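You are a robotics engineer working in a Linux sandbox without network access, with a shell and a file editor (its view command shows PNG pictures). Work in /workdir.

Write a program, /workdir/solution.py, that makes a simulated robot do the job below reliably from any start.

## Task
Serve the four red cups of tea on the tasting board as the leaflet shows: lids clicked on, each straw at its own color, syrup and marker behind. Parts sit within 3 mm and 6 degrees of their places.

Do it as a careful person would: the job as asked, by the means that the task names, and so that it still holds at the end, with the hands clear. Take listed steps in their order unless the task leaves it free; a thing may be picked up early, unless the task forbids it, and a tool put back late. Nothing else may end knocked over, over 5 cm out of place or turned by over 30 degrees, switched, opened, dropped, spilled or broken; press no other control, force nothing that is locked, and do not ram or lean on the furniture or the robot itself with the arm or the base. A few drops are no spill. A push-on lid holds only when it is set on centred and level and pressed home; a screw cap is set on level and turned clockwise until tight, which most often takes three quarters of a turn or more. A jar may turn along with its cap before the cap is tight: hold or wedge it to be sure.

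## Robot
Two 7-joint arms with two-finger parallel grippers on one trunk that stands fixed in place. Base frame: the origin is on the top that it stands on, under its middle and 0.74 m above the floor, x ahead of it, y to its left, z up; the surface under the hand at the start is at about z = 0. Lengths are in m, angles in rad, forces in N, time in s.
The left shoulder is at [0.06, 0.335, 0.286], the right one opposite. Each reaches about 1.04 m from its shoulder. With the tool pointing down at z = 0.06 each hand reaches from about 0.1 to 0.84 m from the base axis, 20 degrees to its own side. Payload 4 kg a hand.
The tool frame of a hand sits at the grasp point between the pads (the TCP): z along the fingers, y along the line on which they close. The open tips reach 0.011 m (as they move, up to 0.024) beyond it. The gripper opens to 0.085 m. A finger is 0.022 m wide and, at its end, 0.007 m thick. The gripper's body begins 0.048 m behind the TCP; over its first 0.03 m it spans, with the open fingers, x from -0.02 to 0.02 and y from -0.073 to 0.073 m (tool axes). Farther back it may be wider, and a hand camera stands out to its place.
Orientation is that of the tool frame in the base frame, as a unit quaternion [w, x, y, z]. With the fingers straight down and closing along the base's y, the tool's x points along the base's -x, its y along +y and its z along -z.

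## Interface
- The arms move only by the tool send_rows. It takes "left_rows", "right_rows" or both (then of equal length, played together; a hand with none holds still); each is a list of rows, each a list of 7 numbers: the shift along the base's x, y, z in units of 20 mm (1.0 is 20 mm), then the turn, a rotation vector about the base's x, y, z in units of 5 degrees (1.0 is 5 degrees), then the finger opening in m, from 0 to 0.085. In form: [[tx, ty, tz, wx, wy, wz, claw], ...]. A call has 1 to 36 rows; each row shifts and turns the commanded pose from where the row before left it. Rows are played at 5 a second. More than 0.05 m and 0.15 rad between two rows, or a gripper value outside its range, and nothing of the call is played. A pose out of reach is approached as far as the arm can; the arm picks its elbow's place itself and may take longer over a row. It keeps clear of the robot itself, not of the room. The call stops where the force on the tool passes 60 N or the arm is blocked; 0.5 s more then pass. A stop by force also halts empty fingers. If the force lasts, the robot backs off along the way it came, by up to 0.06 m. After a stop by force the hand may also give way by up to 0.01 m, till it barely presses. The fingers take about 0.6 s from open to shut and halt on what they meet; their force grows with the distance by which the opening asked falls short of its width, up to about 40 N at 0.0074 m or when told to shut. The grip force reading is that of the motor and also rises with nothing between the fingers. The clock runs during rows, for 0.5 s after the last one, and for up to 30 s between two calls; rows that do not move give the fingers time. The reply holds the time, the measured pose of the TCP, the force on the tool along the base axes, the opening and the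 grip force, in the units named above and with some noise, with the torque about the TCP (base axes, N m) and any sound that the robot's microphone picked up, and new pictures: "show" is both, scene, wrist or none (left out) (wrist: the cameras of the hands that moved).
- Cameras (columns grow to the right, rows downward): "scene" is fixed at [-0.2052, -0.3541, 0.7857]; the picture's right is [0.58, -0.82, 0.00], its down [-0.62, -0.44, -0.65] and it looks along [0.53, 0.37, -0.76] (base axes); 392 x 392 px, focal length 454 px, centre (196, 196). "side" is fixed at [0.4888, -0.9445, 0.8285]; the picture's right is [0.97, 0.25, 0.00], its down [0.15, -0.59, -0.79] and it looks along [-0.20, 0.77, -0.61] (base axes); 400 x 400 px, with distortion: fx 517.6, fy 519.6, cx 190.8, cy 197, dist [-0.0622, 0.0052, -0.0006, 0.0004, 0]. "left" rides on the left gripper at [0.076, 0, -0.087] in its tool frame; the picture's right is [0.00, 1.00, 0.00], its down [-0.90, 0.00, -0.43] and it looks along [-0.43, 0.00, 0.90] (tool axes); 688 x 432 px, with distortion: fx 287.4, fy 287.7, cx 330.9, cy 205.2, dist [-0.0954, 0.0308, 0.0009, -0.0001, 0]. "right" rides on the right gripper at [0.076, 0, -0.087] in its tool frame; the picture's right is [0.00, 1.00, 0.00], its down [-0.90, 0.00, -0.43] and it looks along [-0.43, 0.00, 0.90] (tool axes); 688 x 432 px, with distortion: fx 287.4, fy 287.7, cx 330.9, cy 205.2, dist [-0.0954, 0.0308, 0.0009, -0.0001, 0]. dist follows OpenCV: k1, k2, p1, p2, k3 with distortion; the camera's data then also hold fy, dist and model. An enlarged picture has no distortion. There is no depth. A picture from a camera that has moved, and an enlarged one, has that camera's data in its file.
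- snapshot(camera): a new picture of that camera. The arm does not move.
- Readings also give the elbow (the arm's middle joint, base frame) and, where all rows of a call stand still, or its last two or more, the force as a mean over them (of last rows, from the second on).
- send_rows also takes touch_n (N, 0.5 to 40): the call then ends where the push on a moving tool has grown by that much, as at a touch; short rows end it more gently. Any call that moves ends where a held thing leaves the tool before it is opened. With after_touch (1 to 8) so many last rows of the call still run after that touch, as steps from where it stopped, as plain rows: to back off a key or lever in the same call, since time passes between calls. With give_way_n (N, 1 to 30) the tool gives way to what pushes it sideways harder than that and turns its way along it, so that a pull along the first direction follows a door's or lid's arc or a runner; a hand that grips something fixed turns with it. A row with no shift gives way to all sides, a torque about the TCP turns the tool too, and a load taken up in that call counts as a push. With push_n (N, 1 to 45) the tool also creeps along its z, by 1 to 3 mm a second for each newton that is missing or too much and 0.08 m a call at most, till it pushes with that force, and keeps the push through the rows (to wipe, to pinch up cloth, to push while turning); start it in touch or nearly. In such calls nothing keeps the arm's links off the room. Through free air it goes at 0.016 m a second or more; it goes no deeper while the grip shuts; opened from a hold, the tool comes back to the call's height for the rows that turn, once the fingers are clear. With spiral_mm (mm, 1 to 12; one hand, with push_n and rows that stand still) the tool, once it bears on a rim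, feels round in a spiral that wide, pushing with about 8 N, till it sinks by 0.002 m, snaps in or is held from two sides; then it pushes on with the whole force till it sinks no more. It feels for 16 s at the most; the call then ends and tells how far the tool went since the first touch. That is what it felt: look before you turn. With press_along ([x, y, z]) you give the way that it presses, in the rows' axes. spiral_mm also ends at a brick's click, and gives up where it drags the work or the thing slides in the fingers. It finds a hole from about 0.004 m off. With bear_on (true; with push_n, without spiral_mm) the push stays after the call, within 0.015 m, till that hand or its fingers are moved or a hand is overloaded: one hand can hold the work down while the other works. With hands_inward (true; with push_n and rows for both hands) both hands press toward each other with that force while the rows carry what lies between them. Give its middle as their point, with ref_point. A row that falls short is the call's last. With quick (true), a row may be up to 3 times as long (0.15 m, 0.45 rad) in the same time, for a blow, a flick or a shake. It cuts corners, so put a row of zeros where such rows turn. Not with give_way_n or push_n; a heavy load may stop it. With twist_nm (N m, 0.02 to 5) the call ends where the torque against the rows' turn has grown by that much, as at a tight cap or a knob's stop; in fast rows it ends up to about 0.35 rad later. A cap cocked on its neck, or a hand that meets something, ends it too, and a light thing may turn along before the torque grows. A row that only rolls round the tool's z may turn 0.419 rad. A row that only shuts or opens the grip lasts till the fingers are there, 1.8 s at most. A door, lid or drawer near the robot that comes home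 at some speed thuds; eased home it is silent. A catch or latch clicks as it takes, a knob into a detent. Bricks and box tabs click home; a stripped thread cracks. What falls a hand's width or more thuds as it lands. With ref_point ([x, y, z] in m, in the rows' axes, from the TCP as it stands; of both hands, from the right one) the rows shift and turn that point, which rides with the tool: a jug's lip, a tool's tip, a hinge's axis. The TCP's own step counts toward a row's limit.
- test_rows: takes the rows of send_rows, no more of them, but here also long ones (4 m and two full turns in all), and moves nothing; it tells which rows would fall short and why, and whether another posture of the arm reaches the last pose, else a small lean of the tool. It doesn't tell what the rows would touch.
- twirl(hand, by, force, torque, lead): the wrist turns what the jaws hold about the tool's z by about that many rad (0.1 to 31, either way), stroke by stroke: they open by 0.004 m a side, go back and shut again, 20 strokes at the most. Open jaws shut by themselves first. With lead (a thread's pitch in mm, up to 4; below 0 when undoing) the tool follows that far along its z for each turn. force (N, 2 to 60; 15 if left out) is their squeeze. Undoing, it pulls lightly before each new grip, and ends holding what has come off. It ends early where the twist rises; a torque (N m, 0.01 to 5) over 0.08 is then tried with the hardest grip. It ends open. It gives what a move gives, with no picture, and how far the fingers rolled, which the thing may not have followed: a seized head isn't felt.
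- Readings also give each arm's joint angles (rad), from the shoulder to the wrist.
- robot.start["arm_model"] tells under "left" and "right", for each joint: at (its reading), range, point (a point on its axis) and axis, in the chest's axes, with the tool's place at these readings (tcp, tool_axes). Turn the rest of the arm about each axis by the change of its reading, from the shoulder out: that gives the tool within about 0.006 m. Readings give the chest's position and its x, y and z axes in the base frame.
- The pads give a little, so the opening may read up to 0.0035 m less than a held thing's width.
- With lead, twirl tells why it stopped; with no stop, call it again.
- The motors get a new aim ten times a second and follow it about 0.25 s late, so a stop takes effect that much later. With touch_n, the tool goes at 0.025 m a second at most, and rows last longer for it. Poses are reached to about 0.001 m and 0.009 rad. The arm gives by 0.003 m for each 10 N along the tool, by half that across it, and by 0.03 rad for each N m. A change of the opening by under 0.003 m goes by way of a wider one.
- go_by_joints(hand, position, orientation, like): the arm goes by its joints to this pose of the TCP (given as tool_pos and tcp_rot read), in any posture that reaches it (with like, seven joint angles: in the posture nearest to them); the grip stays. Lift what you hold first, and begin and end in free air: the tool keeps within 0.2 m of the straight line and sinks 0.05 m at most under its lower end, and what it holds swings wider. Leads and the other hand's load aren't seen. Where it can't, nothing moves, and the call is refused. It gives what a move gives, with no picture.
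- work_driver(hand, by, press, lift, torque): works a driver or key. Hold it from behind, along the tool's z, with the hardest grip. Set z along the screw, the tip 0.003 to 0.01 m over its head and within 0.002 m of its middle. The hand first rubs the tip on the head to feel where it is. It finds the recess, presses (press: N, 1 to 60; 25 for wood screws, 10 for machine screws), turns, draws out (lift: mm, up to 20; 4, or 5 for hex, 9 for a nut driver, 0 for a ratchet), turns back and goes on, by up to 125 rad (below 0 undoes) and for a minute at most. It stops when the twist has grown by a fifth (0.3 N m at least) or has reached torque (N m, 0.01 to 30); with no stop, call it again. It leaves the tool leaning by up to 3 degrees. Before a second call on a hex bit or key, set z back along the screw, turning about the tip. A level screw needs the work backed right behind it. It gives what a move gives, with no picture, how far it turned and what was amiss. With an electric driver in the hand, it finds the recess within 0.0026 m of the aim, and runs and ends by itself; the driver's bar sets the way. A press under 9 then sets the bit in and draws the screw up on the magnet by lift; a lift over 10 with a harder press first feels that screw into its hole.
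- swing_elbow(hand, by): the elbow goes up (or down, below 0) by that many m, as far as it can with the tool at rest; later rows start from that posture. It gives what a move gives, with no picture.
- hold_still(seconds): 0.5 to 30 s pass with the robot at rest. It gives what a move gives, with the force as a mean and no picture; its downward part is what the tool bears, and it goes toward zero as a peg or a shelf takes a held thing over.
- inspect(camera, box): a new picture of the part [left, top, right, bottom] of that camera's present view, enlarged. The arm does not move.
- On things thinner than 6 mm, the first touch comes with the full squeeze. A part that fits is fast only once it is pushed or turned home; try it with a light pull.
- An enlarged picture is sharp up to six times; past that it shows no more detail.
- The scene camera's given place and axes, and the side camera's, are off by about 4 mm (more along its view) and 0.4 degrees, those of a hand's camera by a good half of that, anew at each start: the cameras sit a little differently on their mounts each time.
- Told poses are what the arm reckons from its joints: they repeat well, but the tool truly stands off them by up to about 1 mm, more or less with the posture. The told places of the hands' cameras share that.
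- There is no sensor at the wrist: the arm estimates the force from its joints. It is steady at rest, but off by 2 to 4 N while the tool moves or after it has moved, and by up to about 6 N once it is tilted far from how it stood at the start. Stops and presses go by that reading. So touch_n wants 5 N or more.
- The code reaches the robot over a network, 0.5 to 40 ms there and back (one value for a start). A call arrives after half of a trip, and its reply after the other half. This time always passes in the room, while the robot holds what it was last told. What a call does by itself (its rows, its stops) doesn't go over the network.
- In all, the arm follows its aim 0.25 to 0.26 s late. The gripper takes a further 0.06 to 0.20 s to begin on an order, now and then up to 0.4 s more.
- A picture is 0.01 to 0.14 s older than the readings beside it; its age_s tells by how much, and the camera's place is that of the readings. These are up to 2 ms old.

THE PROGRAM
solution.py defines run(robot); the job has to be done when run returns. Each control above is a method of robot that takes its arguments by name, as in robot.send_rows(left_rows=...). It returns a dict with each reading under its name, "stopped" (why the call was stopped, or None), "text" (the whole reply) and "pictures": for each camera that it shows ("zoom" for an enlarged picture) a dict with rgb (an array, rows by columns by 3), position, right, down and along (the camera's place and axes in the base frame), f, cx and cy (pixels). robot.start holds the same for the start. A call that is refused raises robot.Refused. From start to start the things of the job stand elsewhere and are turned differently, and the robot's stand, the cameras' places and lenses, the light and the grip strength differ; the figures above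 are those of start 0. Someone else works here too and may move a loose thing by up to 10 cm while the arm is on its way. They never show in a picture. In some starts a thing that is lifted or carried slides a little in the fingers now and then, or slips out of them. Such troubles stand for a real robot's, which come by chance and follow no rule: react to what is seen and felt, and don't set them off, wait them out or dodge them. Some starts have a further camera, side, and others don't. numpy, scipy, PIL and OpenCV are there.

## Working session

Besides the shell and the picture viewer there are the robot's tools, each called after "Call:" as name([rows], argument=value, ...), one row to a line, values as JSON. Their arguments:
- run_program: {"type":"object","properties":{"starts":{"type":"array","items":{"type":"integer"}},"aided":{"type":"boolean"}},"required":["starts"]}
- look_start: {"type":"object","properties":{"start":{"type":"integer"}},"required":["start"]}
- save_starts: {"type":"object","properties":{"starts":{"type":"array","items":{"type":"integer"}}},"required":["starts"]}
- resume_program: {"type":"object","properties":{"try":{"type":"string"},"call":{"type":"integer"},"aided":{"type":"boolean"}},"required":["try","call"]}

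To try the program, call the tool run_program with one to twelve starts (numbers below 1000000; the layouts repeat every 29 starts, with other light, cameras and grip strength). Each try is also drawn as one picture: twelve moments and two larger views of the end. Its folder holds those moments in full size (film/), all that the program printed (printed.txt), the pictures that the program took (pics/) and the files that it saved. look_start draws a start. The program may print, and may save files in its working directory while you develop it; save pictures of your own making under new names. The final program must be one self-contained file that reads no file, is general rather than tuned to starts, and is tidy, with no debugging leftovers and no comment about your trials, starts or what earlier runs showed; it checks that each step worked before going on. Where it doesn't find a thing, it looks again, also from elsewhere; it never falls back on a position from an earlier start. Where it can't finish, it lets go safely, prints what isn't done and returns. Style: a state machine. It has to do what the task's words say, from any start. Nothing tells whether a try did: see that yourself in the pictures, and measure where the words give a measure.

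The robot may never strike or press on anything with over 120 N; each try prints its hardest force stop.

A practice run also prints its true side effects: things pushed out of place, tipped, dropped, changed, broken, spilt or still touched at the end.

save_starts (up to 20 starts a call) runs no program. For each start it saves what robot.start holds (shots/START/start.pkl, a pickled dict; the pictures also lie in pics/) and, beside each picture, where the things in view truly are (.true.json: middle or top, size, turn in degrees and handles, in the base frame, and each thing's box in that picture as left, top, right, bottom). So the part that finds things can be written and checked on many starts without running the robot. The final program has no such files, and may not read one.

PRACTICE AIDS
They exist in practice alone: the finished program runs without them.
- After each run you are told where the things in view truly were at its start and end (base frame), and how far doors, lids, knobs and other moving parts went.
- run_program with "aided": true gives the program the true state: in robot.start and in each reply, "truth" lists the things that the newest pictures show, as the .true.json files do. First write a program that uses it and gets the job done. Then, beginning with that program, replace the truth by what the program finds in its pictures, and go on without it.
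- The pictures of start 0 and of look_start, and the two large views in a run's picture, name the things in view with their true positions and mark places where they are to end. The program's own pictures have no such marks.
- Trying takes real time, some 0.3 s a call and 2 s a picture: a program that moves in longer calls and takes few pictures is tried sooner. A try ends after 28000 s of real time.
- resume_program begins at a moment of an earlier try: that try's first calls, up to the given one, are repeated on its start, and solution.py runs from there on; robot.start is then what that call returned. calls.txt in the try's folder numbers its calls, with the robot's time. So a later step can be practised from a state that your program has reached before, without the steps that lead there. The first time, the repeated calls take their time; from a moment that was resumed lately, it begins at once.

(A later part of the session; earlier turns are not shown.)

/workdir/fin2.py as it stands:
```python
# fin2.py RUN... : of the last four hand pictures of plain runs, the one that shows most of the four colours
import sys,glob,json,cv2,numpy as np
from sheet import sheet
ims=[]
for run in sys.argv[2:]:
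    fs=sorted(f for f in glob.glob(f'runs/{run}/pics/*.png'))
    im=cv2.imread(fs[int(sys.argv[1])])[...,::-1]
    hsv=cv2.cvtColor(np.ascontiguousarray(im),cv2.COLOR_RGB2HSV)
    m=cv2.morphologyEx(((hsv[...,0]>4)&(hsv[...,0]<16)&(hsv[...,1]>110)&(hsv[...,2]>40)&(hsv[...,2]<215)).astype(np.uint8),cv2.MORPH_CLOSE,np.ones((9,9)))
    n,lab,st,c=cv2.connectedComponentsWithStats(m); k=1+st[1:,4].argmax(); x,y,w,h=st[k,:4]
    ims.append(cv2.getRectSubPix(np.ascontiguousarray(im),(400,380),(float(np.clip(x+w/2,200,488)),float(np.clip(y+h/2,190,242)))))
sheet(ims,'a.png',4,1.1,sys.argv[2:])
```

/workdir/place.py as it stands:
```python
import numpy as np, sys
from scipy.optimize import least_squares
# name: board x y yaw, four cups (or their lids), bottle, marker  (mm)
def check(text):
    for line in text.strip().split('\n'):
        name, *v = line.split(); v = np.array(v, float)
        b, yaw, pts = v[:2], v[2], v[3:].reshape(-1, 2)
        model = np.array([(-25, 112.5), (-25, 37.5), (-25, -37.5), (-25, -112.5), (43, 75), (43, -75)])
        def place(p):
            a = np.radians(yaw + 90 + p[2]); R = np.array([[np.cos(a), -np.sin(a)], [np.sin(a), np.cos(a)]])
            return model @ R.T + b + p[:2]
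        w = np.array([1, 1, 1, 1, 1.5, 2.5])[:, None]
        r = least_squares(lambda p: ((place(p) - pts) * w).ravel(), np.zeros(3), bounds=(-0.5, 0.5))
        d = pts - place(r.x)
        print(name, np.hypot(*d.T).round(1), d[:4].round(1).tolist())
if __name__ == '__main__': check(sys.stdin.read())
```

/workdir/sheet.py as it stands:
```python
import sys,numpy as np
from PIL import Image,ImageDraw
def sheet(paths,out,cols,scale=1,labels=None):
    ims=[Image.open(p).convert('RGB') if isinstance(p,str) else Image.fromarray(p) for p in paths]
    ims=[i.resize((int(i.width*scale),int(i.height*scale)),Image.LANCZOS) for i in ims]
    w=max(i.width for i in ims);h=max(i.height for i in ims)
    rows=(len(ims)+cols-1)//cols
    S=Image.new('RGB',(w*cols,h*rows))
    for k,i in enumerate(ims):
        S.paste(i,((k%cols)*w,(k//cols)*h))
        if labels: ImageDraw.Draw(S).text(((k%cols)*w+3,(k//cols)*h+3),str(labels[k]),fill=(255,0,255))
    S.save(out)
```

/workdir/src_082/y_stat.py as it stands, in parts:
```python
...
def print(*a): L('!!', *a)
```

Call:
run_program(starts=[168,169,170,171,172,173,174,175,176,177,178,179])

```text
start 168: the program ran to its end; ended at 722 s after 494 calls; force stops 0; side effects: none; picture: runs/082_start168/film.png
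truly, at the start (base frame, m): tasting board middle [0.317, -0.035, 0.016], turned -87.0 degrees; sample cup middle [0.435, 0.167, 0.049], turned -90.0 degrees; reusable straw middle [0.445, -0.23, 0.055], turned -90.0 degrees; sample cup middle [0.435, 0.092, 0.049], turned -90.0 degrees; reusable straw middle [0.445, -0.158, 0.055], turned -90.0 degrees; sample cup middle [0.435, 0.017, 0.049], turned -90.0 degrees; reusable straw middle [0.445, -0.266, 0.055], turned -90.0 degrees; sample cup middle [0.435, -0.058, 0.049], turned -90.0 degrees; reusable straw middle [0.445, -0.194, 0.055], turned -90.0 degrees; syrup bottle middle [0.181, -0.165, 0.038], turned 163.0 degrees; order marker middle [0.445, -0.302, 0.057], turned -90.0 degrees; cup lid middle [0.177, -0.282, 0.007], turned -86.0 degrees; cup lid middle [0.16, 0.128, 0.007], turned -91.0 degrees; cup lid middle [0.291, -0.309, 0.007], turned -126.0 degrees; cup lid middle [0.253, 0.208, 0.007], turned 71.0 degrees; leaflet middle [0.58, 0.029, 0.133], turned -91.0 degrees
truly, at the end (base frame, m): tasting board middle [0.317, -0.035, 0.016], turned -87.0 degrees; sample cup middle [0.285, 0.077, 0.043], turned -42.0 degrees; reusable straw middle [0.285, 0.077, 0.071], turned 0.0 degrees; sample cup middle [0.29, 0.002, 0.043], turned -95.0 degrees; reusable straw middle [0.289, 0.002, 0.071], turned -165.0 degrees; sample cup middle [0.294, -0.073, 0.043], turned -94.0 degrees; reusable straw middle [0.295, -0.073, 0.071], turned 0.0 degrees; sample cup middle [0.298, -0.15, 0.043], turned -153.0 degrees; reusable straw middle [0.298, -0.149, 0.071], turned 180.0 degrees; syrup bottle middle [0.355, 0.043, 0.052], turned 166.0 degrees; order marker middle [0.363, -0.107, 0.06], turned 105.0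 degrees; cup lid middle [0.294, -0.073, 0.068], turned -87.0 degrees; cup lid middle [0.29, 0.002, 0.068], turned 137.0 degrees; cup lid middle [0.298, -0.15, 0.068], turned -147.0 degrees; cup lid middle [0.285, 0.077, 0.068], turned 26.0 degrees; thumb knob middle [0.285, 0.531, 0.123], turned -90.0 degrees
grasp: the left arm stopped: stopped in row 6 (left hand): the held thing left the tool; the commanded pose is now the measured one
grasp: the right arm stopped: stopped in row 6 (right hand): the held thing left the tool; the commanded pose is now the measured one

start 169: the program ran to its end; ended at 700 s after 462 calls; force stops 0; side effects: none; picture: runs/082_start169/film.png
truly, at the start (base frame, m): tasting board middle [0.277, -0.053, 0.016], turned -88.0 degrees; sample cup middle [0.435, 0.168, 0.049], turned -90.0 degrees; reusable straw middle [0.445, -0.23, 0.055], turned -90.0 degrees; sample cup middle [0.435, 0.093, 0.049], turned -90.0 degrees; reusable straw middle [0.445, -0.158, 0.055], turned -90.0 degrees; sample cup middle [0.435, 0.018, 0.049], turned -90.0 degrees; reusable straw middle [0.445, -0.266, 0.055], turned -90.0 degrees; sample cup middle [0.435, -0.057, 0.049], turned -90.0 degrees; reusable straw middle [0.445, -0.194, 0.055], turned -90.0 degrees; syrup bottle middle [0.098, -0.047, 0.038], turned 150.0 degrees; order marker middle [0.445, -0.302, 0.057], turned -90.0 degrees; cup lid middle [0.153, -0.282, 0.007], turned -72.0 degrees; cup lid middle [0.189, 0.191, 0.007], turned -94.0 degrees; cup lid middle [0.274, -0.274, 0.007], turned -161.0 degrees; cup lid middle [0.355, 0.156, 0.007], turned 119.0 degrees; leaflet middle [0.616, 0.024, 0.133], turned -90.0 degrees
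truly, at the end (base frame, m): tasting board middle [0.277, -0.053, 0.016], turned -88.0 degrees; sample cup middle [0.248, 0.06, 0.043], turned -43.0 degrees; reusable straw middle [0.248, 0.061, 0.071], turned 0.0 degrees; sample cup middle [0.251, -0.016, 0.043], turned -92.0 degrees; reusable straw middle [0.251, -0.016, 0.071], turned 180.0 degrees; sample cup middle [0.253, -0.091, 0.043], turned -95.0 degrees; reusable straw middle [0.253, -0.091, 0.071], turned 0.0 degrees; sample cup middle [0.256, -0.168, 0.043], turned -152.0 degrees; reusable straw middle [0.256, -0.167, 0.071], turned 180.0 degrees; syrup bottle middle [0.317, 0.023, 0.052], turned 180.0 degrees; order marker middle [0.322, -0.126, 0.06], turned 55.0 degrees; cup lid middle [0.253, -0.091, 0.068], turned -42.0 degrees; cup lid middle [0.249, 0.06, 0.068], turned 146.0 degrees; cup lid middle [0.256, -0.168, 0.068], turned -161.0 degrees; cup lid middle [0.251, -0.016, 0.068], turned -137.0 degrees; bearing bridge middle [0.285, 0.475, 0.112], turned -90.0 degrees
carry: the right arm stopped: stopped in row 24 (right hand): the held thing left the tool; the commanded pose is now the measured one

start 170: the program ran to its end; ended at 573 s after 416 calls; force stops 0; side effects: none; picture: runs/082_start170/film.png
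truly, at the start (base frame, m): tasting board middle [0.298, -0.042, 0.016], turned -93.0 degrees; sample cup middle [0.435, 0.168, 0.049], turned -90.0 degrees; reusable straw middle [0.445, -0.23, 0.055], turned -90.0 degrees; sample cup middle [0.435, 0.093, 0.049], turned -90.0 degrees; reusable straw middle [0.445, -0.158, 0.055], turned -90.0 degrees; sample cup middle [0.435, 0.018, 0.049], turned -90.0 degrees; reusable straw middle [0.445, -0.266, 0.055], turned -90.0 degrees; sample cup middle [0.435, -0.057, 0.049], turned -90.0 degrees; reusable straw middle [0.445, -0.194, 0.055], turned -90.0 degrees; syrup bottle middle [0.424, -0.406, 0.038], turned -175.0 degrees; order marker middle [0.445, -0.302, 0.057], turned -90.0 degrees; cup lid middle [0.173, -0.178, 0.007], turned -99.0 degrees; cup lid middle [0.194, 0.205, 0.007], turned -63.0 degrees; cup lid middle [0.222, -0.304, 0.007], turned -54.0 degrees; cup lid middle [0.297, 0.21, 0.007], turned -79.0 degrees; leaflet middle [0.598, -0.109, 0.133], turned -91.0 degrees
truly, at the end (base frame, m): tasting board middle [0.298, -0.042, 0.016], turned -93.0 degrees; sample cup middle [0.278, 0.072, 0.043], turned -58.0 degrees; reusable straw middle [0.279, 0.073, 0.071], turned 0.0 degrees; sample cup middle [0.275, -0.004, 0.043], turned -155.0 degrees; reusable straw middle [0.275, -0.003, 0.071], turned 90.0 degrees; sample cup middle [0.271, -0.078, 0.043], turned -94.0 degrees; reusable straw middle [0.272, -0.078, 0.071], turned 0.0 degrees; sample cup middle [0.268, -0.154, 0.043], turned -30.0 degrees; reusable straw middle [0.267, -0.155, 0.071], turned 0.0 degrees; syrup bottle middle [0.343, 0.03, 0.052], turned -85.0 degrees; order marker middle [0.336, -0.119, 0.06], turned 105.0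 degrees; cup lid middle [0.271, -0.078, 0.068], turned -41.0 degrees; cup lid middle [0.275, -0.004, 0.068], turned 177.0 degrees; cup lid middle [0.268, -0.154, 0.068], turned -69.0 degrees; cup lid middle [0.278, 0.072, 0.068], turned -93.0 degrees; thumb knob middle [0.285, 0.531, 0.123], turned -90.0 degrees

start 171: the program ran to its end; ended at 825 s after 527 calls; force stops 0; side effects: none; picture: runs/082_start171/film.png
truly, at the start (base frame, m): tasting board middle [0.279, -0.043, 0.016], turned -89.0 degrees; sample cup middle [0.435, 0.168, 0.049], turned -90.0 degrees; reusable straw middle [0.445, -0.23, 0.055], turned -90.0 degrees; sample cup middle [0.435, 0.093, 0.049], turned -90.0 degrees; reusable straw middle [0.445, -0.158, 0.055], turned -90.0 degrees; sample cup middle [0.433, 0.018, 0.049], turned -88.0 degrees; reusable straw middle [0.445, -0.266, 0.055], turned -90.0 degrees; sample cup middle [0.435, -0.057, 0.049], turned -90.0 degrees; reusable straw middle [0.445, -0.194, 0.055], turned -90.0 degrees; syrup bottle middle [0.161, -0.25, 0.038], turned 156.0 degrees; order marker middle [0.445, -0.302, 0.057], turned -90.0 degrees; cup lid middle [0.243, -0.288, 0.007], turned -68.0 degrees; cup lid middle [0.232, 0.212, 0.007], turned -58.0 degrees; cup lid middle [0.344, -0.295, 0.007], turned 24.0 degrees; cup lid middle [0.353, 0.203, 0.007], turned -95.0 degrees; leaflet middle [0.628, -0.047, 0.133], turned -91.0 degrees
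truly, at the end (base frame, m): tasting board middle [0.279, -0.043, 0.016], turned -89.0 degrees; sample cup middle [0.25, 0.07, 0.043], turned -43.0 degrees; reusable straw middle [0.25, 0.07, 0.071], turned 25.0 degrees; sample cup middle [0.253, -0.006, 0.043], turned -69.0 degrees; reusable straw middle [0.253, -0.006, 0.071], turned 0.0 degrees; sample cup middle [0.254, -0.082, 0.043], turned -147.0 degrees; reusable straw middle [0.254, -0.082, 0.071], turned 0.0 degrees; sample cup middle [0.257, -0.157, 0.043], turned -31.0 degrees; reusable straw middle [0.256, -0.157, 0.071], turned 0.0 degrees; syrup bottle middle [0.32, 0.032, 0.052], turned 170.0 degrees; order marker middle [0.322, -0.118, 0.06], turned 151.0 degrees; cup lid middle [0.257, -0.157, 0.068], turned -9.0 degrees; cup lid middle [0.25, 0.07, 0.068], turned 137.0 degrees; cup lid middle [0.254, -0.082, 0.068], turned -18.0 degrees; cup lid middle [0.254, -0.006, 0.068], turned -138.0 degrees; bearing bridge middle [0.285, 0.475, 0.112], turned -90.0 degrees
carry: the right arm stopped: stopped in row 9 (right hand): the held thing left the tool; the commanded pose is now the measured one

start 172: the program ran to its end; ended at 565 s after 401 calls; force stops 0; side effects: none; picture: runs/082_start172/film.png
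truly, at the start (base frame, m): tasting board middle [0.265, 0.006, 0.016], turned -87.0 degrees; sample cup middle [0.385, 0.218, 0.049], turned -90.0 degrees; reusable straw middle [0.395, -0.18, 0.055], turned -90.0 degrees; sample cup middle [0.385, 0.143, 0.049], turned -90.0 degrees; reusable straw middle [0.395, -0.108, 0.055], turned -90.0 degrees; sample cup middle [0.385, 0.068, 0.049], turned -90.0 degrees; reusable straw middle [0.395, -0.216, 0.055], turned -90.0 degrees; sample cup middle [0.385, -0.007, 0.049], turned -90.0 degrees; reusable straw middle [0.395, -0.144, 0.055], turned -90.0 degrees; syrup bottle middle [0.121, -0.082, 0.038], turned -124.0 degrees; order marker middle [0.395, -0.252, 0.057], turned -90.0 degrees; cup lid middle [0.117, -0.193, 0.007], turned -98.0 degrees; cup lid middle [0.099, 0.184, 0.007], turned -87.0 degrees; cup lid middle [0.299, -0.229, 0.007], turned -87.0 degrees; cup lid middle [0.275, 0.237, 0.007], turned -105.0 degrees; leaflet middle [0.549, 0.037, 0.133], turned -95.0 degrees
truly, at the end (base frame, m): tasting board middle [0.265, 0.006, 0.016], turned -87.0 degrees; sample cup middle [0.232, 0.118, 0.043], turned 149.0 degrees; reusable straw middle [0.231, 0.118, 0.071], turned 46.0 degrees; sample cup middle [0.237, 0.044, 0.043], turned -90.0 degrees; reusable straw middle [0.237, 0.044, 0.071], turned -90.0 degrees; sample cup middle [0.242, -0.033, 0.043], turned -91.0 degrees; reusable straw middle [0.242, -0.034, 0.071], turned 0.0 degrees; sample cup middle [0.247, -0.109, 0.043], turned -151.0 degrees; reusable straw middle [0.247, -0.109, 0.071], turned 15.0 degrees; syrup bottle middle [0.302, 0.083, 0.052], turned 146.0 degrees; order marker middle [0.311, -0.066, 0.06], turned 90.0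 degrees; cup lid middle [0.242, -0.033, 0.068], turned -40.0 degrees; cup lid middle [0.237, 0.044, 0.068], turned 153.0 degrees; cup lid middle [0.247, -0.109, 0.068], turned -26.0 degrees; cup lid middle [0.232, 0.118, 0.068], turned -90.0 degrees; thumb knob middle [0.235, 0.581, 0.123], turned -90.0 degrees

start 173: the program ran to its end; ended at 577 s after 410 calls; force stops 0; side effects: none; picture: runs/082_start173/film.png
truly, at the start (base frame, m): tasting board middle [0.246, 0.017, 0.016], turned -82.0 degrees; sample cup middle [0.385, 0.218, 0.049], turned -90.0 degrees; reusable straw middle [0.395, -0.18, 0.055], turned -90.0 degrees; sample cup middle [0.385, 0.143, 0.049], turned -90.0 degrees; reusable straw middle [0.395, -0.108, 0.055], turned -90.0 degrees; sample cup middle [0.385, 0.068, 0.049], turned -90.0 degrees; reusable straw middle [0.395, -0.216, 0.055], turned -90.0 degrees; sample cup middle [0.385, -0.007, 0.049], turned -90.0 degrees; reusable straw middle [0.395, -0.144, 0.055], turned -90.0 degrees; syrup bottle middle [0.328, -0.341, 0.038], turned -46.0 degrees; order marker middle [0.395, -0.252, 0.057], turned -90.0 degrees; cup lid middle [0.071, -0.137, 0.007], turned -107.0 degrees; cup lid middle [0.198, 0.239, 0.007], turned -9.0 degrees; cup lid middle [0.287, -0.258, 0.007], turned -76.0 degrees; cup lid middle [0.28, 0.25, 0.007], turned -91.0 degrees; leaflet middle [0.552, -0.091, 0.133], turned -89.0 degrees
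truly, at the end (base frame, m): tasting board middle [0.246, 0.017, 0.016], turned -82.0 degrees; sample cup middle [0.204, 0.125, 0.043], turned 150.0 degrees; reusable straw middle [0.205, 0.125, 0.071], turned 0.0 degrees; sample cup middle [0.216, 0.052, 0.043], turned -96.0 degrees; reusable straw middle [0.216, 0.052, 0.071], turned -113.0 degrees; sample cup middle [0.225, -0.022, 0.043], turned -93.0 degrees; reusable straw middle [0.225, -0.021, 0.071], turned 0.0 degrees; sample cup middle [0.236, -0.099, 0.043], turned -154.0 degrees; reusable straw middle [0.236, -0.1, 0.071], turned 15.0 degrees; syrup bottle middle [0.278, 0.097, 0.052], turned -6.0 degrees; order marker middle [0.297, -0.051, 0.06], turned 90.0 degrees; cup lid middle [0.225, -0.022, 0.068], turned -46.0 degrees; cup lid middle [0.204, 0.125, 0.068], turned -173.0 degrees; cup lid middle [0.236, -0.099, 0.068], turned -92.0 degrees; cup lid middle [0.216, 0.052, 0.068], turned -34.0 degrees; thumb knob middle [0.235, 0.581, 0.123], turned -90.0 degrees

start 174: the program ran to its end; ended at 590 s after 425 calls; force stops 0; side effects: none; picture: runs/082_start174/film.png
truly, at the start (base frame, m): tasting board middle [0.223, 0.005, 0.016], turned -89.0 degrees; sample cup middle [0.385, 0.218, 0.049], turned -90.0 degrees; reusable straw middle [0.395, -0.18, 0.055], turned -90.0 degrees; sample cup middle [0.385, 0.143, 0.049], turned -90.0 degrees; reusable straw middle [0.395, -0.108, 0.055], turned -90.0 degrees; sample cup middle [0.385, 0.068, 0.049], turned -90.0 degrees; reusable straw middle [0.395, -0.216, 0.055], turned -90.0 degrees; sample cup middle [0.385, -0.007, 0.049], turned -90.0 degrees; reusable straw middle [0.395, -0.144, 0.055],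 turned -90.0 degrees; syrup bottle middle [0.239, -0.292, 0.038], turned -80.0 degrees; order marker middle [0.395, -0.252, 0.057], turned -90.0 degrees; cup lid middle [0.138, -0.202, 0.007], turned -91.0 degrees; cup lid middle [0.057, 0.195, 0.007], turned -95.0 degrees; cup lid middle [0.336, -0.244, 0.007], turned -79.0 degrees; cup lid middle [0.217, 0.244, 0.007], turned -62.0 degrees; leaflet middle [0.558, 0.052, 0.133], turned -95.0 degrees
truly, at the end (base frame, m): tasting board middle [0.223, 0.005, 0.016], turned -89.0 degrees; sample cup middle [0.198, 0.117, 0.043], turned 151.0 degrees; reusable straw middle [0.198, 0.117, 0.071], turned 165.0 degrees; sample cup middle [0.198, 0.043, 0.043], turned -91.0 degrees; reusable straw middle [0.198, 0.044, 0.071], turned -90.0 degrees; sample cup middle [0.199, -0.032, 0.043], turned -92.0 degrees; reusable straw middle [0.199, -0.032, 0.071], turned 0.0 degrees; sample cup middle [0.2, -0.108, 0.043], turned -155.0 degrees; reusable straw middle [0.2, -0.108, 0.071], turned 179.0 degrees; syrup bottle middle [0.266, 0.08, 0.052], turned -156.0 degrees; order marker middle [0.266, -0.07, 0.06], turned 90.0 degrees; cup lid middle [0.199, -0.032, 0.068], turned -147.0 degrees; cup lid middle [0.198, 0.043, 0.068], turned 85.0 degrees; cup lid middle [0.2, -0.108, 0.068], turned 158.0 degrees; cup lid middle [0.198, 0.117, 0.068], turned 135.0 degrees; thumb knob middle [0.235, 0.581, 0.123], turned -90.0 degrees

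start 175: the program ran to its end; ended at 774 s after 491 calls; force stops 0; side effects: none; picture: runs/082_start175/film.png
truly, at the start (base frame, m): tasting board middle [0.193, -0.001, 0.016], turned -83.0 degrees; sample cup middle [0.385, 0.217, 0.049], turned -90.0 degrees; reusable straw middle [0.395, -0.18, 0.055], turned -90.0 degrees; sample cup middle [0.385, 0.142, 0.049], turned -90.0 degrees; reusable straw middle [0.395, -0.108, 0.055], turned -90.0 degrees; sample cup middle [0.385, 0.067, 0.049], turned -90.0 degrees; reusable straw middle [0.395, -0.216, 0.055], turned -90.0 degrees; sample cup middle [0.385, -0.007, 0.049], turned -89.0 degrees; reusable straw middle [0.395, -0.144, 0.055], turned -90.0 degrees; syrup bottle middle [0.194, -0.302, 0.038], turned -90.0 degrees; order marker middle [0.395, -0.252, 0.057], turned -90.0 degrees; cup lid middle [0.185, -0.214, 0.007], turned -99.0 degrees; cup lid middle [0.117, 0.232, 0.007], turned -122.0 degrees; cup lid middle [0.267, -0.245, 0.007], turned 102.0 degrees; cup lid middle [0.261, 0.225, 0.007], turned -73.0 degrees; leaflet middle [0.55, 0.036, 0.133], turned -97.0 degrees
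truly, at the end (base frame, m): tasting board middle [0.193, -0.001, 0.016], turned -83.0 degrees; sample cup middle [0.154, 0.108, 0.043], turned 150.0 degrees; reusable straw middle [0.154, 0.108, 0.071], turned 0.0 degrees; sample cup middle [0.164, 0.034, 0.043], turned -94.0 degrees; reusable straw middle [0.163, 0.034, 0.071], turned 0.0 degrees; sample cup middle [0.171, -0.041, 0.043], turned -33.0 degrees; reusable straw middle [0.172, -0.041, 0.071], turned 0.0 degrees; sample cup middle [0.182, -0.116, 0.043], turned -153.0 degrees; reusable straw middle [0.182, -0.116, 0.071], turned 15.0 degrees; syrup bottle middle [0.226, 0.078, 0.052], turned -140.0 degrees; order marker middle [0.242, -0.071, 0.06], turned 79.0 degrees; cup lid middle [0.171, -0.041, 0.068], turned 7.0 degrees; cup lid middle [0.154, 0.108, 0.068], turned -121.0 degrees; cup lid middle [0.182, -0.116, 0.068], turned 161.0 degrees; cup lid middle [0.164, 0.034, 0.068], turned -58.0 degrees; bearing bridge middle [0.235, 0.525, 0.112], turned -90.0 degrees
carry: the left arm stopped: stopped in row 8 (left hand): the held thing left the tool; the commanded pose is now the measured one
grasp: the left arm stopped: stopped in row 6 (left hand): the held thing left the tool; the commanded pose is now the measured one

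start 176: the program ran to its end; ended at 547 s after 382 calls; force stops 0; side effects: none; picture: runs/082_start176/film.png
truly, at the start (base frame, m): tasting board middle [0.29, -0.049, 0.016], turned -93.0 degrees; sample cup middle [0.435, 0.168, 0.049], turned -90.0 degrees; reusable straw middle [0.445, -0.23, 0.055], turned -90.0 degrees; sample cup middle [0.435, 0.093, 0.049], turned -90.0 degrees; reusable straw middle [0.445, -0.158, 0.055], turned -90.0 degrees; sample cup middle [0.435, 0.018, 0.049], turned -90.0 degrees; reusable straw middle [0.445, -0.266, 0.055], turned -90.0 degrees; sample cup middle [0.435, -0.057, 0.049], turned -90.0 degrees; reusable straw middle [0.445, -0.194, 0.055], turned -90.0 degrees; syrup bottle middle [0.203, -0.334, 0.038], turned -135.0 degrees; order marker middle [0.445, -0.302, 0.057], turned -90.0 degrees; cup lid middle [0.245, -0.264, 0.007], turned -94.0 degrees; cup lid middle [0.102, 0.076, 0.007], turned 121.0 degrees; cup lid middle [0.346, -0.306, 0.007], turned -94.0 degrees; cup lid middle [0.274, 0.197, 0.007], turned -126.0 degrees; leaflet middle [0.618, -0.017, 0.133], turned -89.0 degrees
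truly, at the end (base frame, m): tasting board middle [0.29, -0.049, 0.016], turned -93.0 degrees; sample cup middle [0.269, 0.066, 0.043], turned -13.0 degrees; reusable straw middle [0.27, 0.066, 0.071], turned 0.0 degrees; sample cup middle [0.268, -0.01, 0.043], turned -154.0 degrees; reusable straw middle [0.267, -0.01, 0.071], turned 0.0 degrees; sample cup middle [0.263, -0.086, 0.043], turned -107.0 degrees; reusable straw middle [0.262, -0.086, 0.071], turned 0.0 degrees; sample cup middle [0.259, -0.161, 0.043], turned -30.0 degrees; reusable straw middle [0.259, -0.161, 0.071], turned 0.0 degrees; syrup bottle middle [0.336, 0.024, 0.052], turned 180.0 degrees; order marker middle [0.328, -0.126, 0.06], turned 105.0 degrees; cup lid middle [0.259, -0.161, 0.068], turned -109.0 degrees; cup lid middle [0.268, -0.01, 0.068], turned 17.0 degrees; cup lid middle [0.263, -0.086, 0.068], turned -153.0 degrees; cup lid middle [0.269, 0.066, 0.068], turned 174.0 degrees; bearing bridge middle [0.285, 0.475, 0.112], turned -90.0 degrees

start 177: the program ran to its end; ended at 557 s after 400 calls; force stops 0; side effects: none; picture: runs/082_start177/film.png
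truly, at the start (base frame, m): tasting board middle [0.302, -0.027, 0.016], turned -88.0 degrees; sample cup middle [0.435, 0.168, 0.049], turned -90.0 degrees; reusable straw middle [0.445, -0.23, 0.055], turned -90.0 degrees; sample cup middle [0.435, 0.093, 0.049], turned -90.0 degrees; reusable straw middle [0.445, -0.158, 0.055], turned -90.0 degrees; sample cup middle [0.435, 0.018, 0.049], turned -90.0 degrees; reusable straw middle [0.445, -0.266, 0.055], turned -90.0 degrees; sample cup middle [0.435, -0.057, 0.049], turned -90.0 degrees; reusable straw middle [0.445, -0.194, 0.055], turned -90.0 degrees; syrup bottle middle [0.308, -0.354, 0.038], turned -84.0 degrees; order marker middle [0.445, -0.302, 0.057], turned -90.0 degrees; cup lid middle [0.159, -0.177, 0.007], turned -108.0 degrees; cup lid middle [0.177, 0.09, 0.007], turned -111.0 degrees; cup lid middle [0.317, -0.283, 0.007], turned -124.0 degrees; cup lid middle [0.321, 0.196, 0.007], turned -94.0 degrees; leaflet middle [0.615, -0.006, 0.133], turned -92.0 degrees
truly, at the end (base frame, m): tasting board middle [0.302, -0.027, 0.016], turned -88.0 degrees; sample cup middle [0.273, 0.086, 0.043], turned -28.0 degrees; reusable straw middle [0.273, 0.086, 0.071], turned -23.0 degrees; sample cup middle [0.275, 0.01, 0.043], turned -93.0 degrees; reusable straw middle [0.276, 0.011, 0.071], turned 72.0 degrees; sample cup middle [0.278, -0.067, 0.043], turned -92.0 degrees; reusable straw middle [0.278, -0.067, 0.071], turned 0.0 degrees; sample cup middle [0.28, -0.141, 0.043], turned -150.0 degrees; reusable straw middle [0.28, -0.141, 0.071], turned 0.0 degrees; syrup bottle middle [0.341, 0.049, 0.052], turned -40.0 degrees; order marker middle [0.346, -0.102, 0.06], turned 105.0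 degrees; cup lid middle [0.278, -0.067, 0.068], turned -46.0 degrees; cup lid middle [0.275, 0.01, 0.068], turned 142.0 degrees; cup lid middle [0.28, -0.141, 0.068], turned -122.0 degrees; cup lid middle [0.273, 0.086, 0.068], turned -170.0 degrees; thumb knob middle [0.285, 0.531, 0.123], turned -90.0 degrees

start 178: the program ran to its end; ended at 644 s after 444 calls; force stops 0; side effects: none; picture: runs/082_start178/film.png
truly, at the start (base frame, m): tasting board middle [0.237, 0.003, 0.016], turned -92.0 degrees; sample cup middle [0.385, 0.218, 0.049], turned -90.0 degrees; reusable straw middle [0.395, -0.18, 0.055], turned -90.0 degrees; sample cup middle [0.385, 0.143, 0.049], turned -90.0 degrees; reusable straw middle [0.395, -0.108, 0.055], turned -90.0 degrees; sample cup middle [0.385, 0.068, 0.049], turned -90.0 degrees; reusable straw middle [0.395, -0.216, 0.055], turned -90.0 degrees; sample cup middle [0.385, -0.007, 0.049], turned -90.0 degrees; reusable straw middle [0.395, -0.144, 0.055], turned -90.0 degrees; syrup bottle middle [0.358, -0.186, 0.038], turned -104.0 degrees; order marker middle [0.395, -0.252, 0.057], turned -90.0 degrees; cup lid middle [0.143, -0.236, 0.007], turned -122.0 degrees; cup lid middle [0.108, 0.096, 0.007], turned -60.0 degrees; cup lid middle [0.281, -0.248, 0.007], turned -77.0 degrees; cup lid middle [0.183, 0.248, 0.007], turned -101.0 degrees; leaflet middle [0.551, 0.091, 0.133], turned -97.0 degrees
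truly, at the end (base frame, m): tasting board middle [0.237, 0.003, 0.016], turned -92.0 degrees; sample cup middle [0.214, 0.118, 0.043], turned 149.0 degrees; reusable straw middle [0.214, 0.118, 0.071], turned -170.0 degrees; sample cup middle [0.213, 0.043, 0.043], turned -107.0 degrees; reusable straw middle [0.213, 0.042, 0.071], turned -165.0 degrees; sample cup middle [0.211, -0.033, 0.043], turned -151.0 degrees; reusable straw middle [0.211, -0.033, 0.071], turned -165.0 degrees; sample cup middle [0.208, -0.108, 0.043], turned -29.0 degrees; reusable straw middle [0.208, -0.109, 0.071], turned -165.0 degrees; syrup bottle middle [0.281, 0.076, 0.052], turned -179.0 degrees; order marker middle [0.274, -0.074, 0.06], turned 90.0 degrees; cup lid middle [0.208, -0.108, 0.068], turned -107.0 degrees; cup lid middle [0.213, 0.043, 0.068], turned -135.0 degrees; cup lid middle [0.211, -0.033, 0.068], turned -111.0 degrees; cup lid middle [0.214, 0.118, 0.068], turned 93.0 degrees; thumb knob middle [0.235, 0.581, 0.123], turned -90.0 degrees
carry: the left arm stopped: stopped in row 13 (left hand): the held thing left the tool; the commanded pose is now the measured one

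start 179: the program ran to its end; ended at 645 s after 440 calls; force stops 0; side effects: none; picture: runs/082_start179/film.png
truly, at the start (base frame, m): tasting board middle [0.251, -0.293, 0.016], turned -85.0 degrees; sample cup middle [0.385, -0.082, 0.049], turned -90.0 degrees; reusable straw middle [0.395, -0.48, 0.055], turned -90.0 degrees; sample cup middle [0.385, -0.157, 0.049], turned -90.0 degrees; reusable straw middle [0.395, -0.408, 0.055], turned -90.0 degrees; sample cup middle [0.384, -0.231, 0.049], turned -94.0 degrees; reusable straw middle [0.395, -0.516, 0.055], turned -90.0 degrees; sample cup middle [0.385, -0.307, 0.049], turned -90.0 degrees; reusable straw middle [0.395, -0.444, 0.055], turned -90.0 degrees; syrup bottle middle [0.082, -0.625, 0.038], turned 169.0 degrees; order marker middle [0.395, -0.552, 0.057], turned -90.0 degrees; cup lid middle [0.068, -0.467, 0.007], turned -104.0 degrees; cup lid middle [0.067, -0.09, 0.007], turned -63.0 degrees; cup lid middle [0.213, -0.519, 0.007], turned -69.0 degrees; cup lid middle [0.254, -0.051, 0.007], turned -81.0 degrees; dropper bottle middle [0.26, -0.765, 0.038], turned -90.0 degrees
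truly, at the end (base frame, m): tasting board middle [0.251, -0.293, 0.016], turned -85.0 degrees; sample cup middle [0.217, -0.184, 0.043], turned -30.0 degrees; reusable straw middle [0.217, -0.184, 0.071], turned 0.0 degrees; sample cup middle [0.224, -0.259, 0.043], turned -152.0 degrees; reusable straw middle [0.224, -0.258, 0.071], turned 0.0 degrees; sample cup middle [0.23, -0.331, 0.043], turned -93.0 degrees; reusable straw middle [0.23, -0.332, 0.071], turned 120.0 degrees; sample cup middle [0.234, -0.406, 0.043], turned -75.0 degrees; reusable straw middle [0.234, -0.406, 0.071], turned -75.0 degrees; syrup bottle middle [0.288, -0.216, 0.052], turned -71.0 degrees; order marker middle [0.299, -0.365, 0.06], turned 90.0 degrees; cup lid middle [0.23, -0.331, 0.068], turned -71.0 degrees; cup lid middle [0.224, -0.259, 0.068], turned 27.0 degrees; cup lid middle [0.234, -0.406, 0.068], turned -40.0 degrees; cup lid middle [0.217, -0.184, 0.068], turned -95.0 degrees; dropper bottle middle [0.26, -0.765, 0.038], turned -90.0 degrees
```

```bash
cd /workdir && python3 place.py <<'EOF' | cut -d'[' -f1,2
168 317 -35 -87 285 77 290 2 294 -73 298 -150 355 43 363 -107
169 277 -53 -88 248 60 251 -16 253 -91 256 -168 317 23 322 -126
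170 298 -42 -93 278 72 275 -4 271 -78 268 -154 343 30 336 -119
171 279 -43 -89 250 70 253 -6 254 -82 257 -157 320 32 322 -118
172 265 6 -87 232 118 237 44 242 -33 247 -109 302 83 311 -66
173 246 17 -82 204 125 216 52 225 -22 236 -99 278 97 297 -51
174 223 5 -89 198 117 198 43 199 -32 200 -108 266 80 266 -70
175 193 -1 -83 154 108 164 34 171 -41 182 -116 226 78 242 -71
176 290 -49 -93 269 66 268 -10 263 -86 259 -161 336 24 328 -126
177 302 -27 -88 273 86 275 10 278 -67 280 -141 341 49 346 -102
178 237 3 -92 214 118 213 43 211 -33 208 -108 281 76 274 -74
179 251 -293 -85 217 -184 224 -259 230 -331 234 -406 288 -216 299 -365
EOF
python3 fin2.py -3 $(cd runs; ls -d 082_start*); python3 -c "
from PIL import Image
i=Image.open('a.png'); i.resize((int(i.width*.8),int(i.height*.8)),Image.LANCZOS).save('a.png')"; cmp solution.py solution_082.py
```

```text
168 [0.7 0.6 0.5 1.9 0.5 0.5] 
169 [1.2 0.6 0.1 2.  0.6 0.3] 
170 [0.6 0.8 0.5 1.3 1.3 0.7] 
171 [2.2 0.4 0.6 1.8 0.3 0.7] 
172 [1.3 1.8 0.5 1.8 1.2 0.8] 
173 [2.2 0.6 1.2 1.8 0.6 1. ] 
174 [1.  1.  1.1 1.  0.7 0.7] 
175 [1.  1.  1.  1.6 0.8 1.7] 
176 [1.9 1.5 1.  1.1 0.4 0.5] 
177 [1.8 0.8 1.4 0.6 1.5 0.8] 
178 [2.8 1.3 1.1 1.4 1.7 2.2] 
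179 [0.7 1.5 2.3 1.7 0.7 0.4] 
```

View /workdir/a.png

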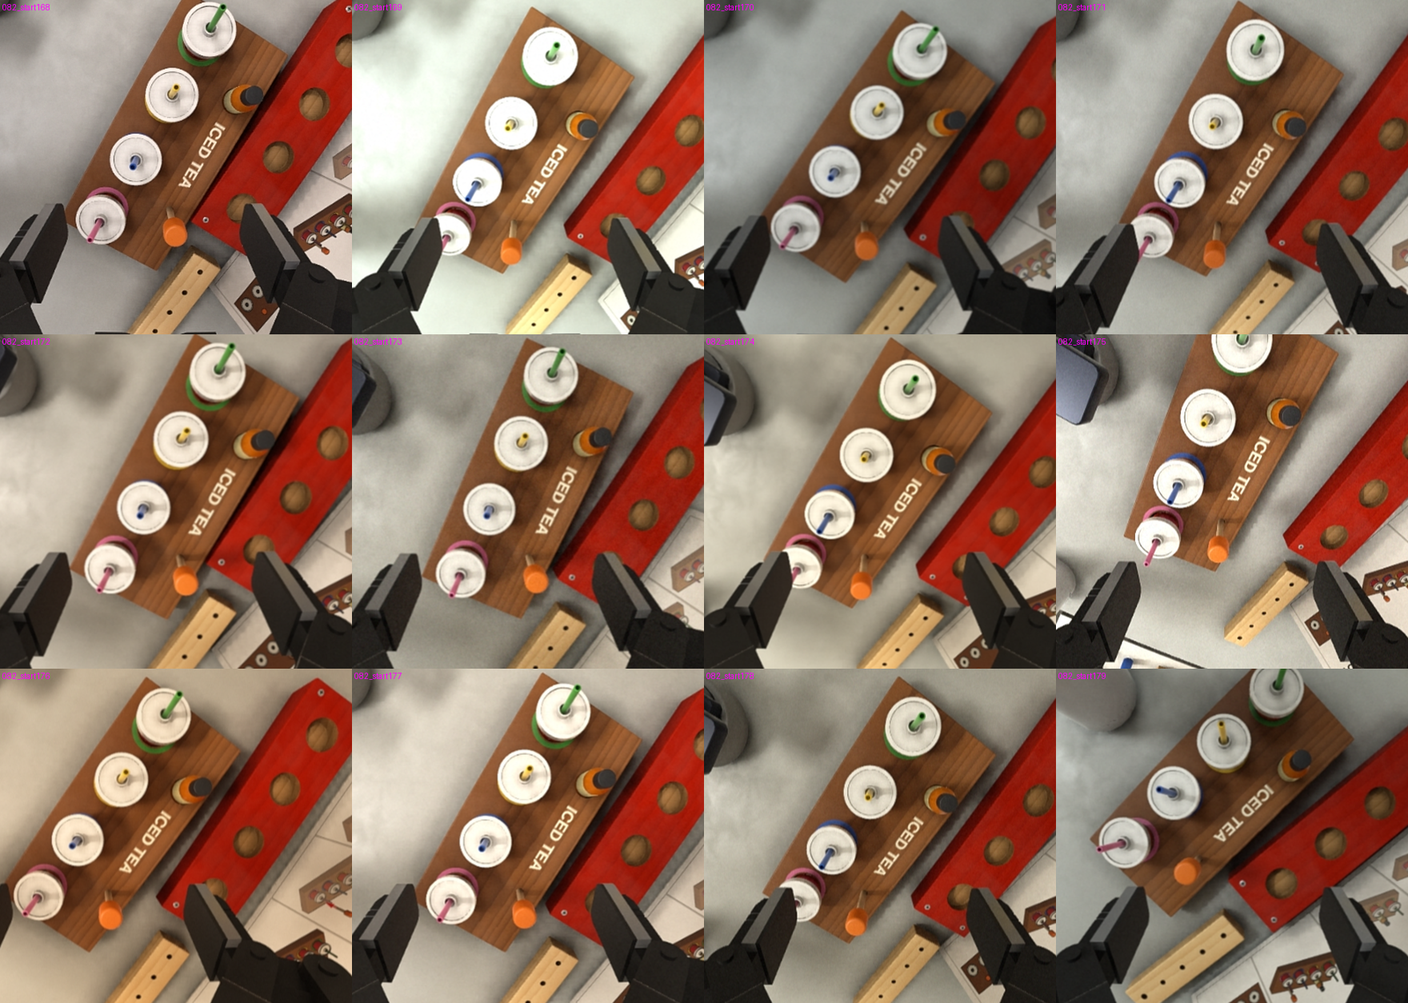

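```bash
cd /workdir && tail -1 runs/082_start178/calls.txt && cat > solution.py <<'EOF'
def run(robot):
    seen = {}
    for cam in ("scene", "left", "right"):
        for t in robot.snapshot(camera=cam).get("truth") or []:
            if any(w in t["name"] for w in ("cup", "straw", "syrup", "marker", "tasting")):
                seen[t["name"], tuple(t["centre"])] = t
    for t in seen.values():
        print(t["name"], t["centre"], "tilt", t["tilt"])
    print([t for t in seen.values() if "tasting" in t["name"]])
EOF
```

```text
444 644.2 s go_by_joints
```

Call:
resume_program(try="082_start178", call=444, aided=true)

```text
start 178: the program ran to its end; ended at 644 s after 3 calls; force stops 0; side effects: none; picture: runs/083_start178/film.png
truly, at the start (base frame, m): tasting board middle [0.237, 0.003, 0.016], turned -92.0 degrees; sample cup middle [0.385, 0.218, 0.049], turned -90.0 degrees; reusable straw middle [0.395, -0.18, 0.055], turned -90.0 degrees; sample cup middle [0.385, 0.143, 0.049], turned -90.0 degrees; reusable straw middle [0.395, -0.108, 0.055], turned -90.0 degrees; sample cup middle [0.385, 0.068, 0.049], turned -90.0 degrees; reusable straw middle [0.395, -0.216, 0.055], turned -90.0 degrees; sample cup middle [0.385, -0.007, 0.049], turned -90.0 degrees; reusable straw middle [0.395, -0.144, 0.055], turned -90.0 degrees; syrup bottle middle [0.358, -0.186, 0.038], turned -104.0 degrees; order marker middle [0.395, -0.252, 0.057], turned -90.0 degrees; cup lid middle [0.143, -0.236, 0.007], turned -122.0 degrees; cup lid middle [0.108, 0.096, 0.007], turned -60.0 degrees; cup lid middle [0.281, -0.248, 0.007], turned -77.0 degrees; cup lid middle [0.183, 0.248, 0.007], turned -101.0 degrees; leaflet middle [0.551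, 0.091, 0.133], turned -97.0 degrees
truly, at the end (base frame, m): tasting board middle [0.237, 0.003, 0.016], turned -92.0 degrees; sample cup middle [0.214, 0.118, 0.043], turned 149.0 degrees; reusable straw middle [0.214, 0.118, 0.071], turned -170.0 degrees; sample cup middle [0.213, 0.043, 0.043], turned -107.0 degrees; reusable straw middle [0.213, 0.042, 0.071], turned -165.0 degrees; sample cup middle [0.211, -0.033, 0.043], turned -151.0 degrees; reusable straw middle [0.211, -0.033, 0.071], turned -165.0 degrees; sample cup middle [0.208, -0.108, 0.043], turned -29.0 degrees; reusable straw middle [0.208, -0.109, 0.071], turned -165.0 degrees; syrup bottle middle [0.281, 0.076, 0.052], turned -179.0 degrees; order marker middle [0.274, -0.074, 0.06], turned 90.0 degrees; cup lid middle [0.208, -0.108, 0.068], turned -107.0 degrees; cup lid middle [0.213, 0.043, 0.068], turned -135.0 degrees; cup lid middle [0.211, -0.033, 0.068], turned -111.0 degrees; cup lid middle [0.214, 0.118, 0.068], turned 93.0 degrees; thumb knob middle [0.235, 0.581, 0.123], turned -90.0 degrees
tasting board [0.237, 0.003, 0.016] tilt 0
sample cup [0.214, 0.118, 0.043] tilt 0
reusable straw [0.214, 0.118, 0.071] tilt 0
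sample cup [0.213, 0.043, 0.043] tilt 0
reusable straw [0.213, 0.042, 0.071] tilt 0
sample cup [0.211, -0.033, 0.043] tilt 0
reusable straw [0.211, -0.033, 0.071] tilt 0
sample cup [0.208, -0.108, 0.043] tilt 0
reusable straw [0.208, -0.109, 0.071] tilt 0
syrup bottle [0.281, 0.076, 0.052] tilt 0
order marker [0.274, -0.074, 0.06] tilt 3
cup lid [0.208, -0.108, 0.068] tilt 0
cup lid [0.213, 0.043, 0.068] tilt 0
cup lid [0.211, -0.033, 0.068] tilt 0
cup lid [0.214, 0.118, 0.068] tilt 0
[{'name': 'tasting board', 'centre': [0.237, 0.003, 0.016], 'size': [0.31, 0.14, 0.032], 'yaw': -92.0, 'tilt': 0, 'foot_top_z': [0.0, 0.032]}]
```

```bash
cd /workdir && cp solution_082.py solution.py && cmp solution.py solution_082.py && wc -l solution.py
```

```text
2519 solution.py
```

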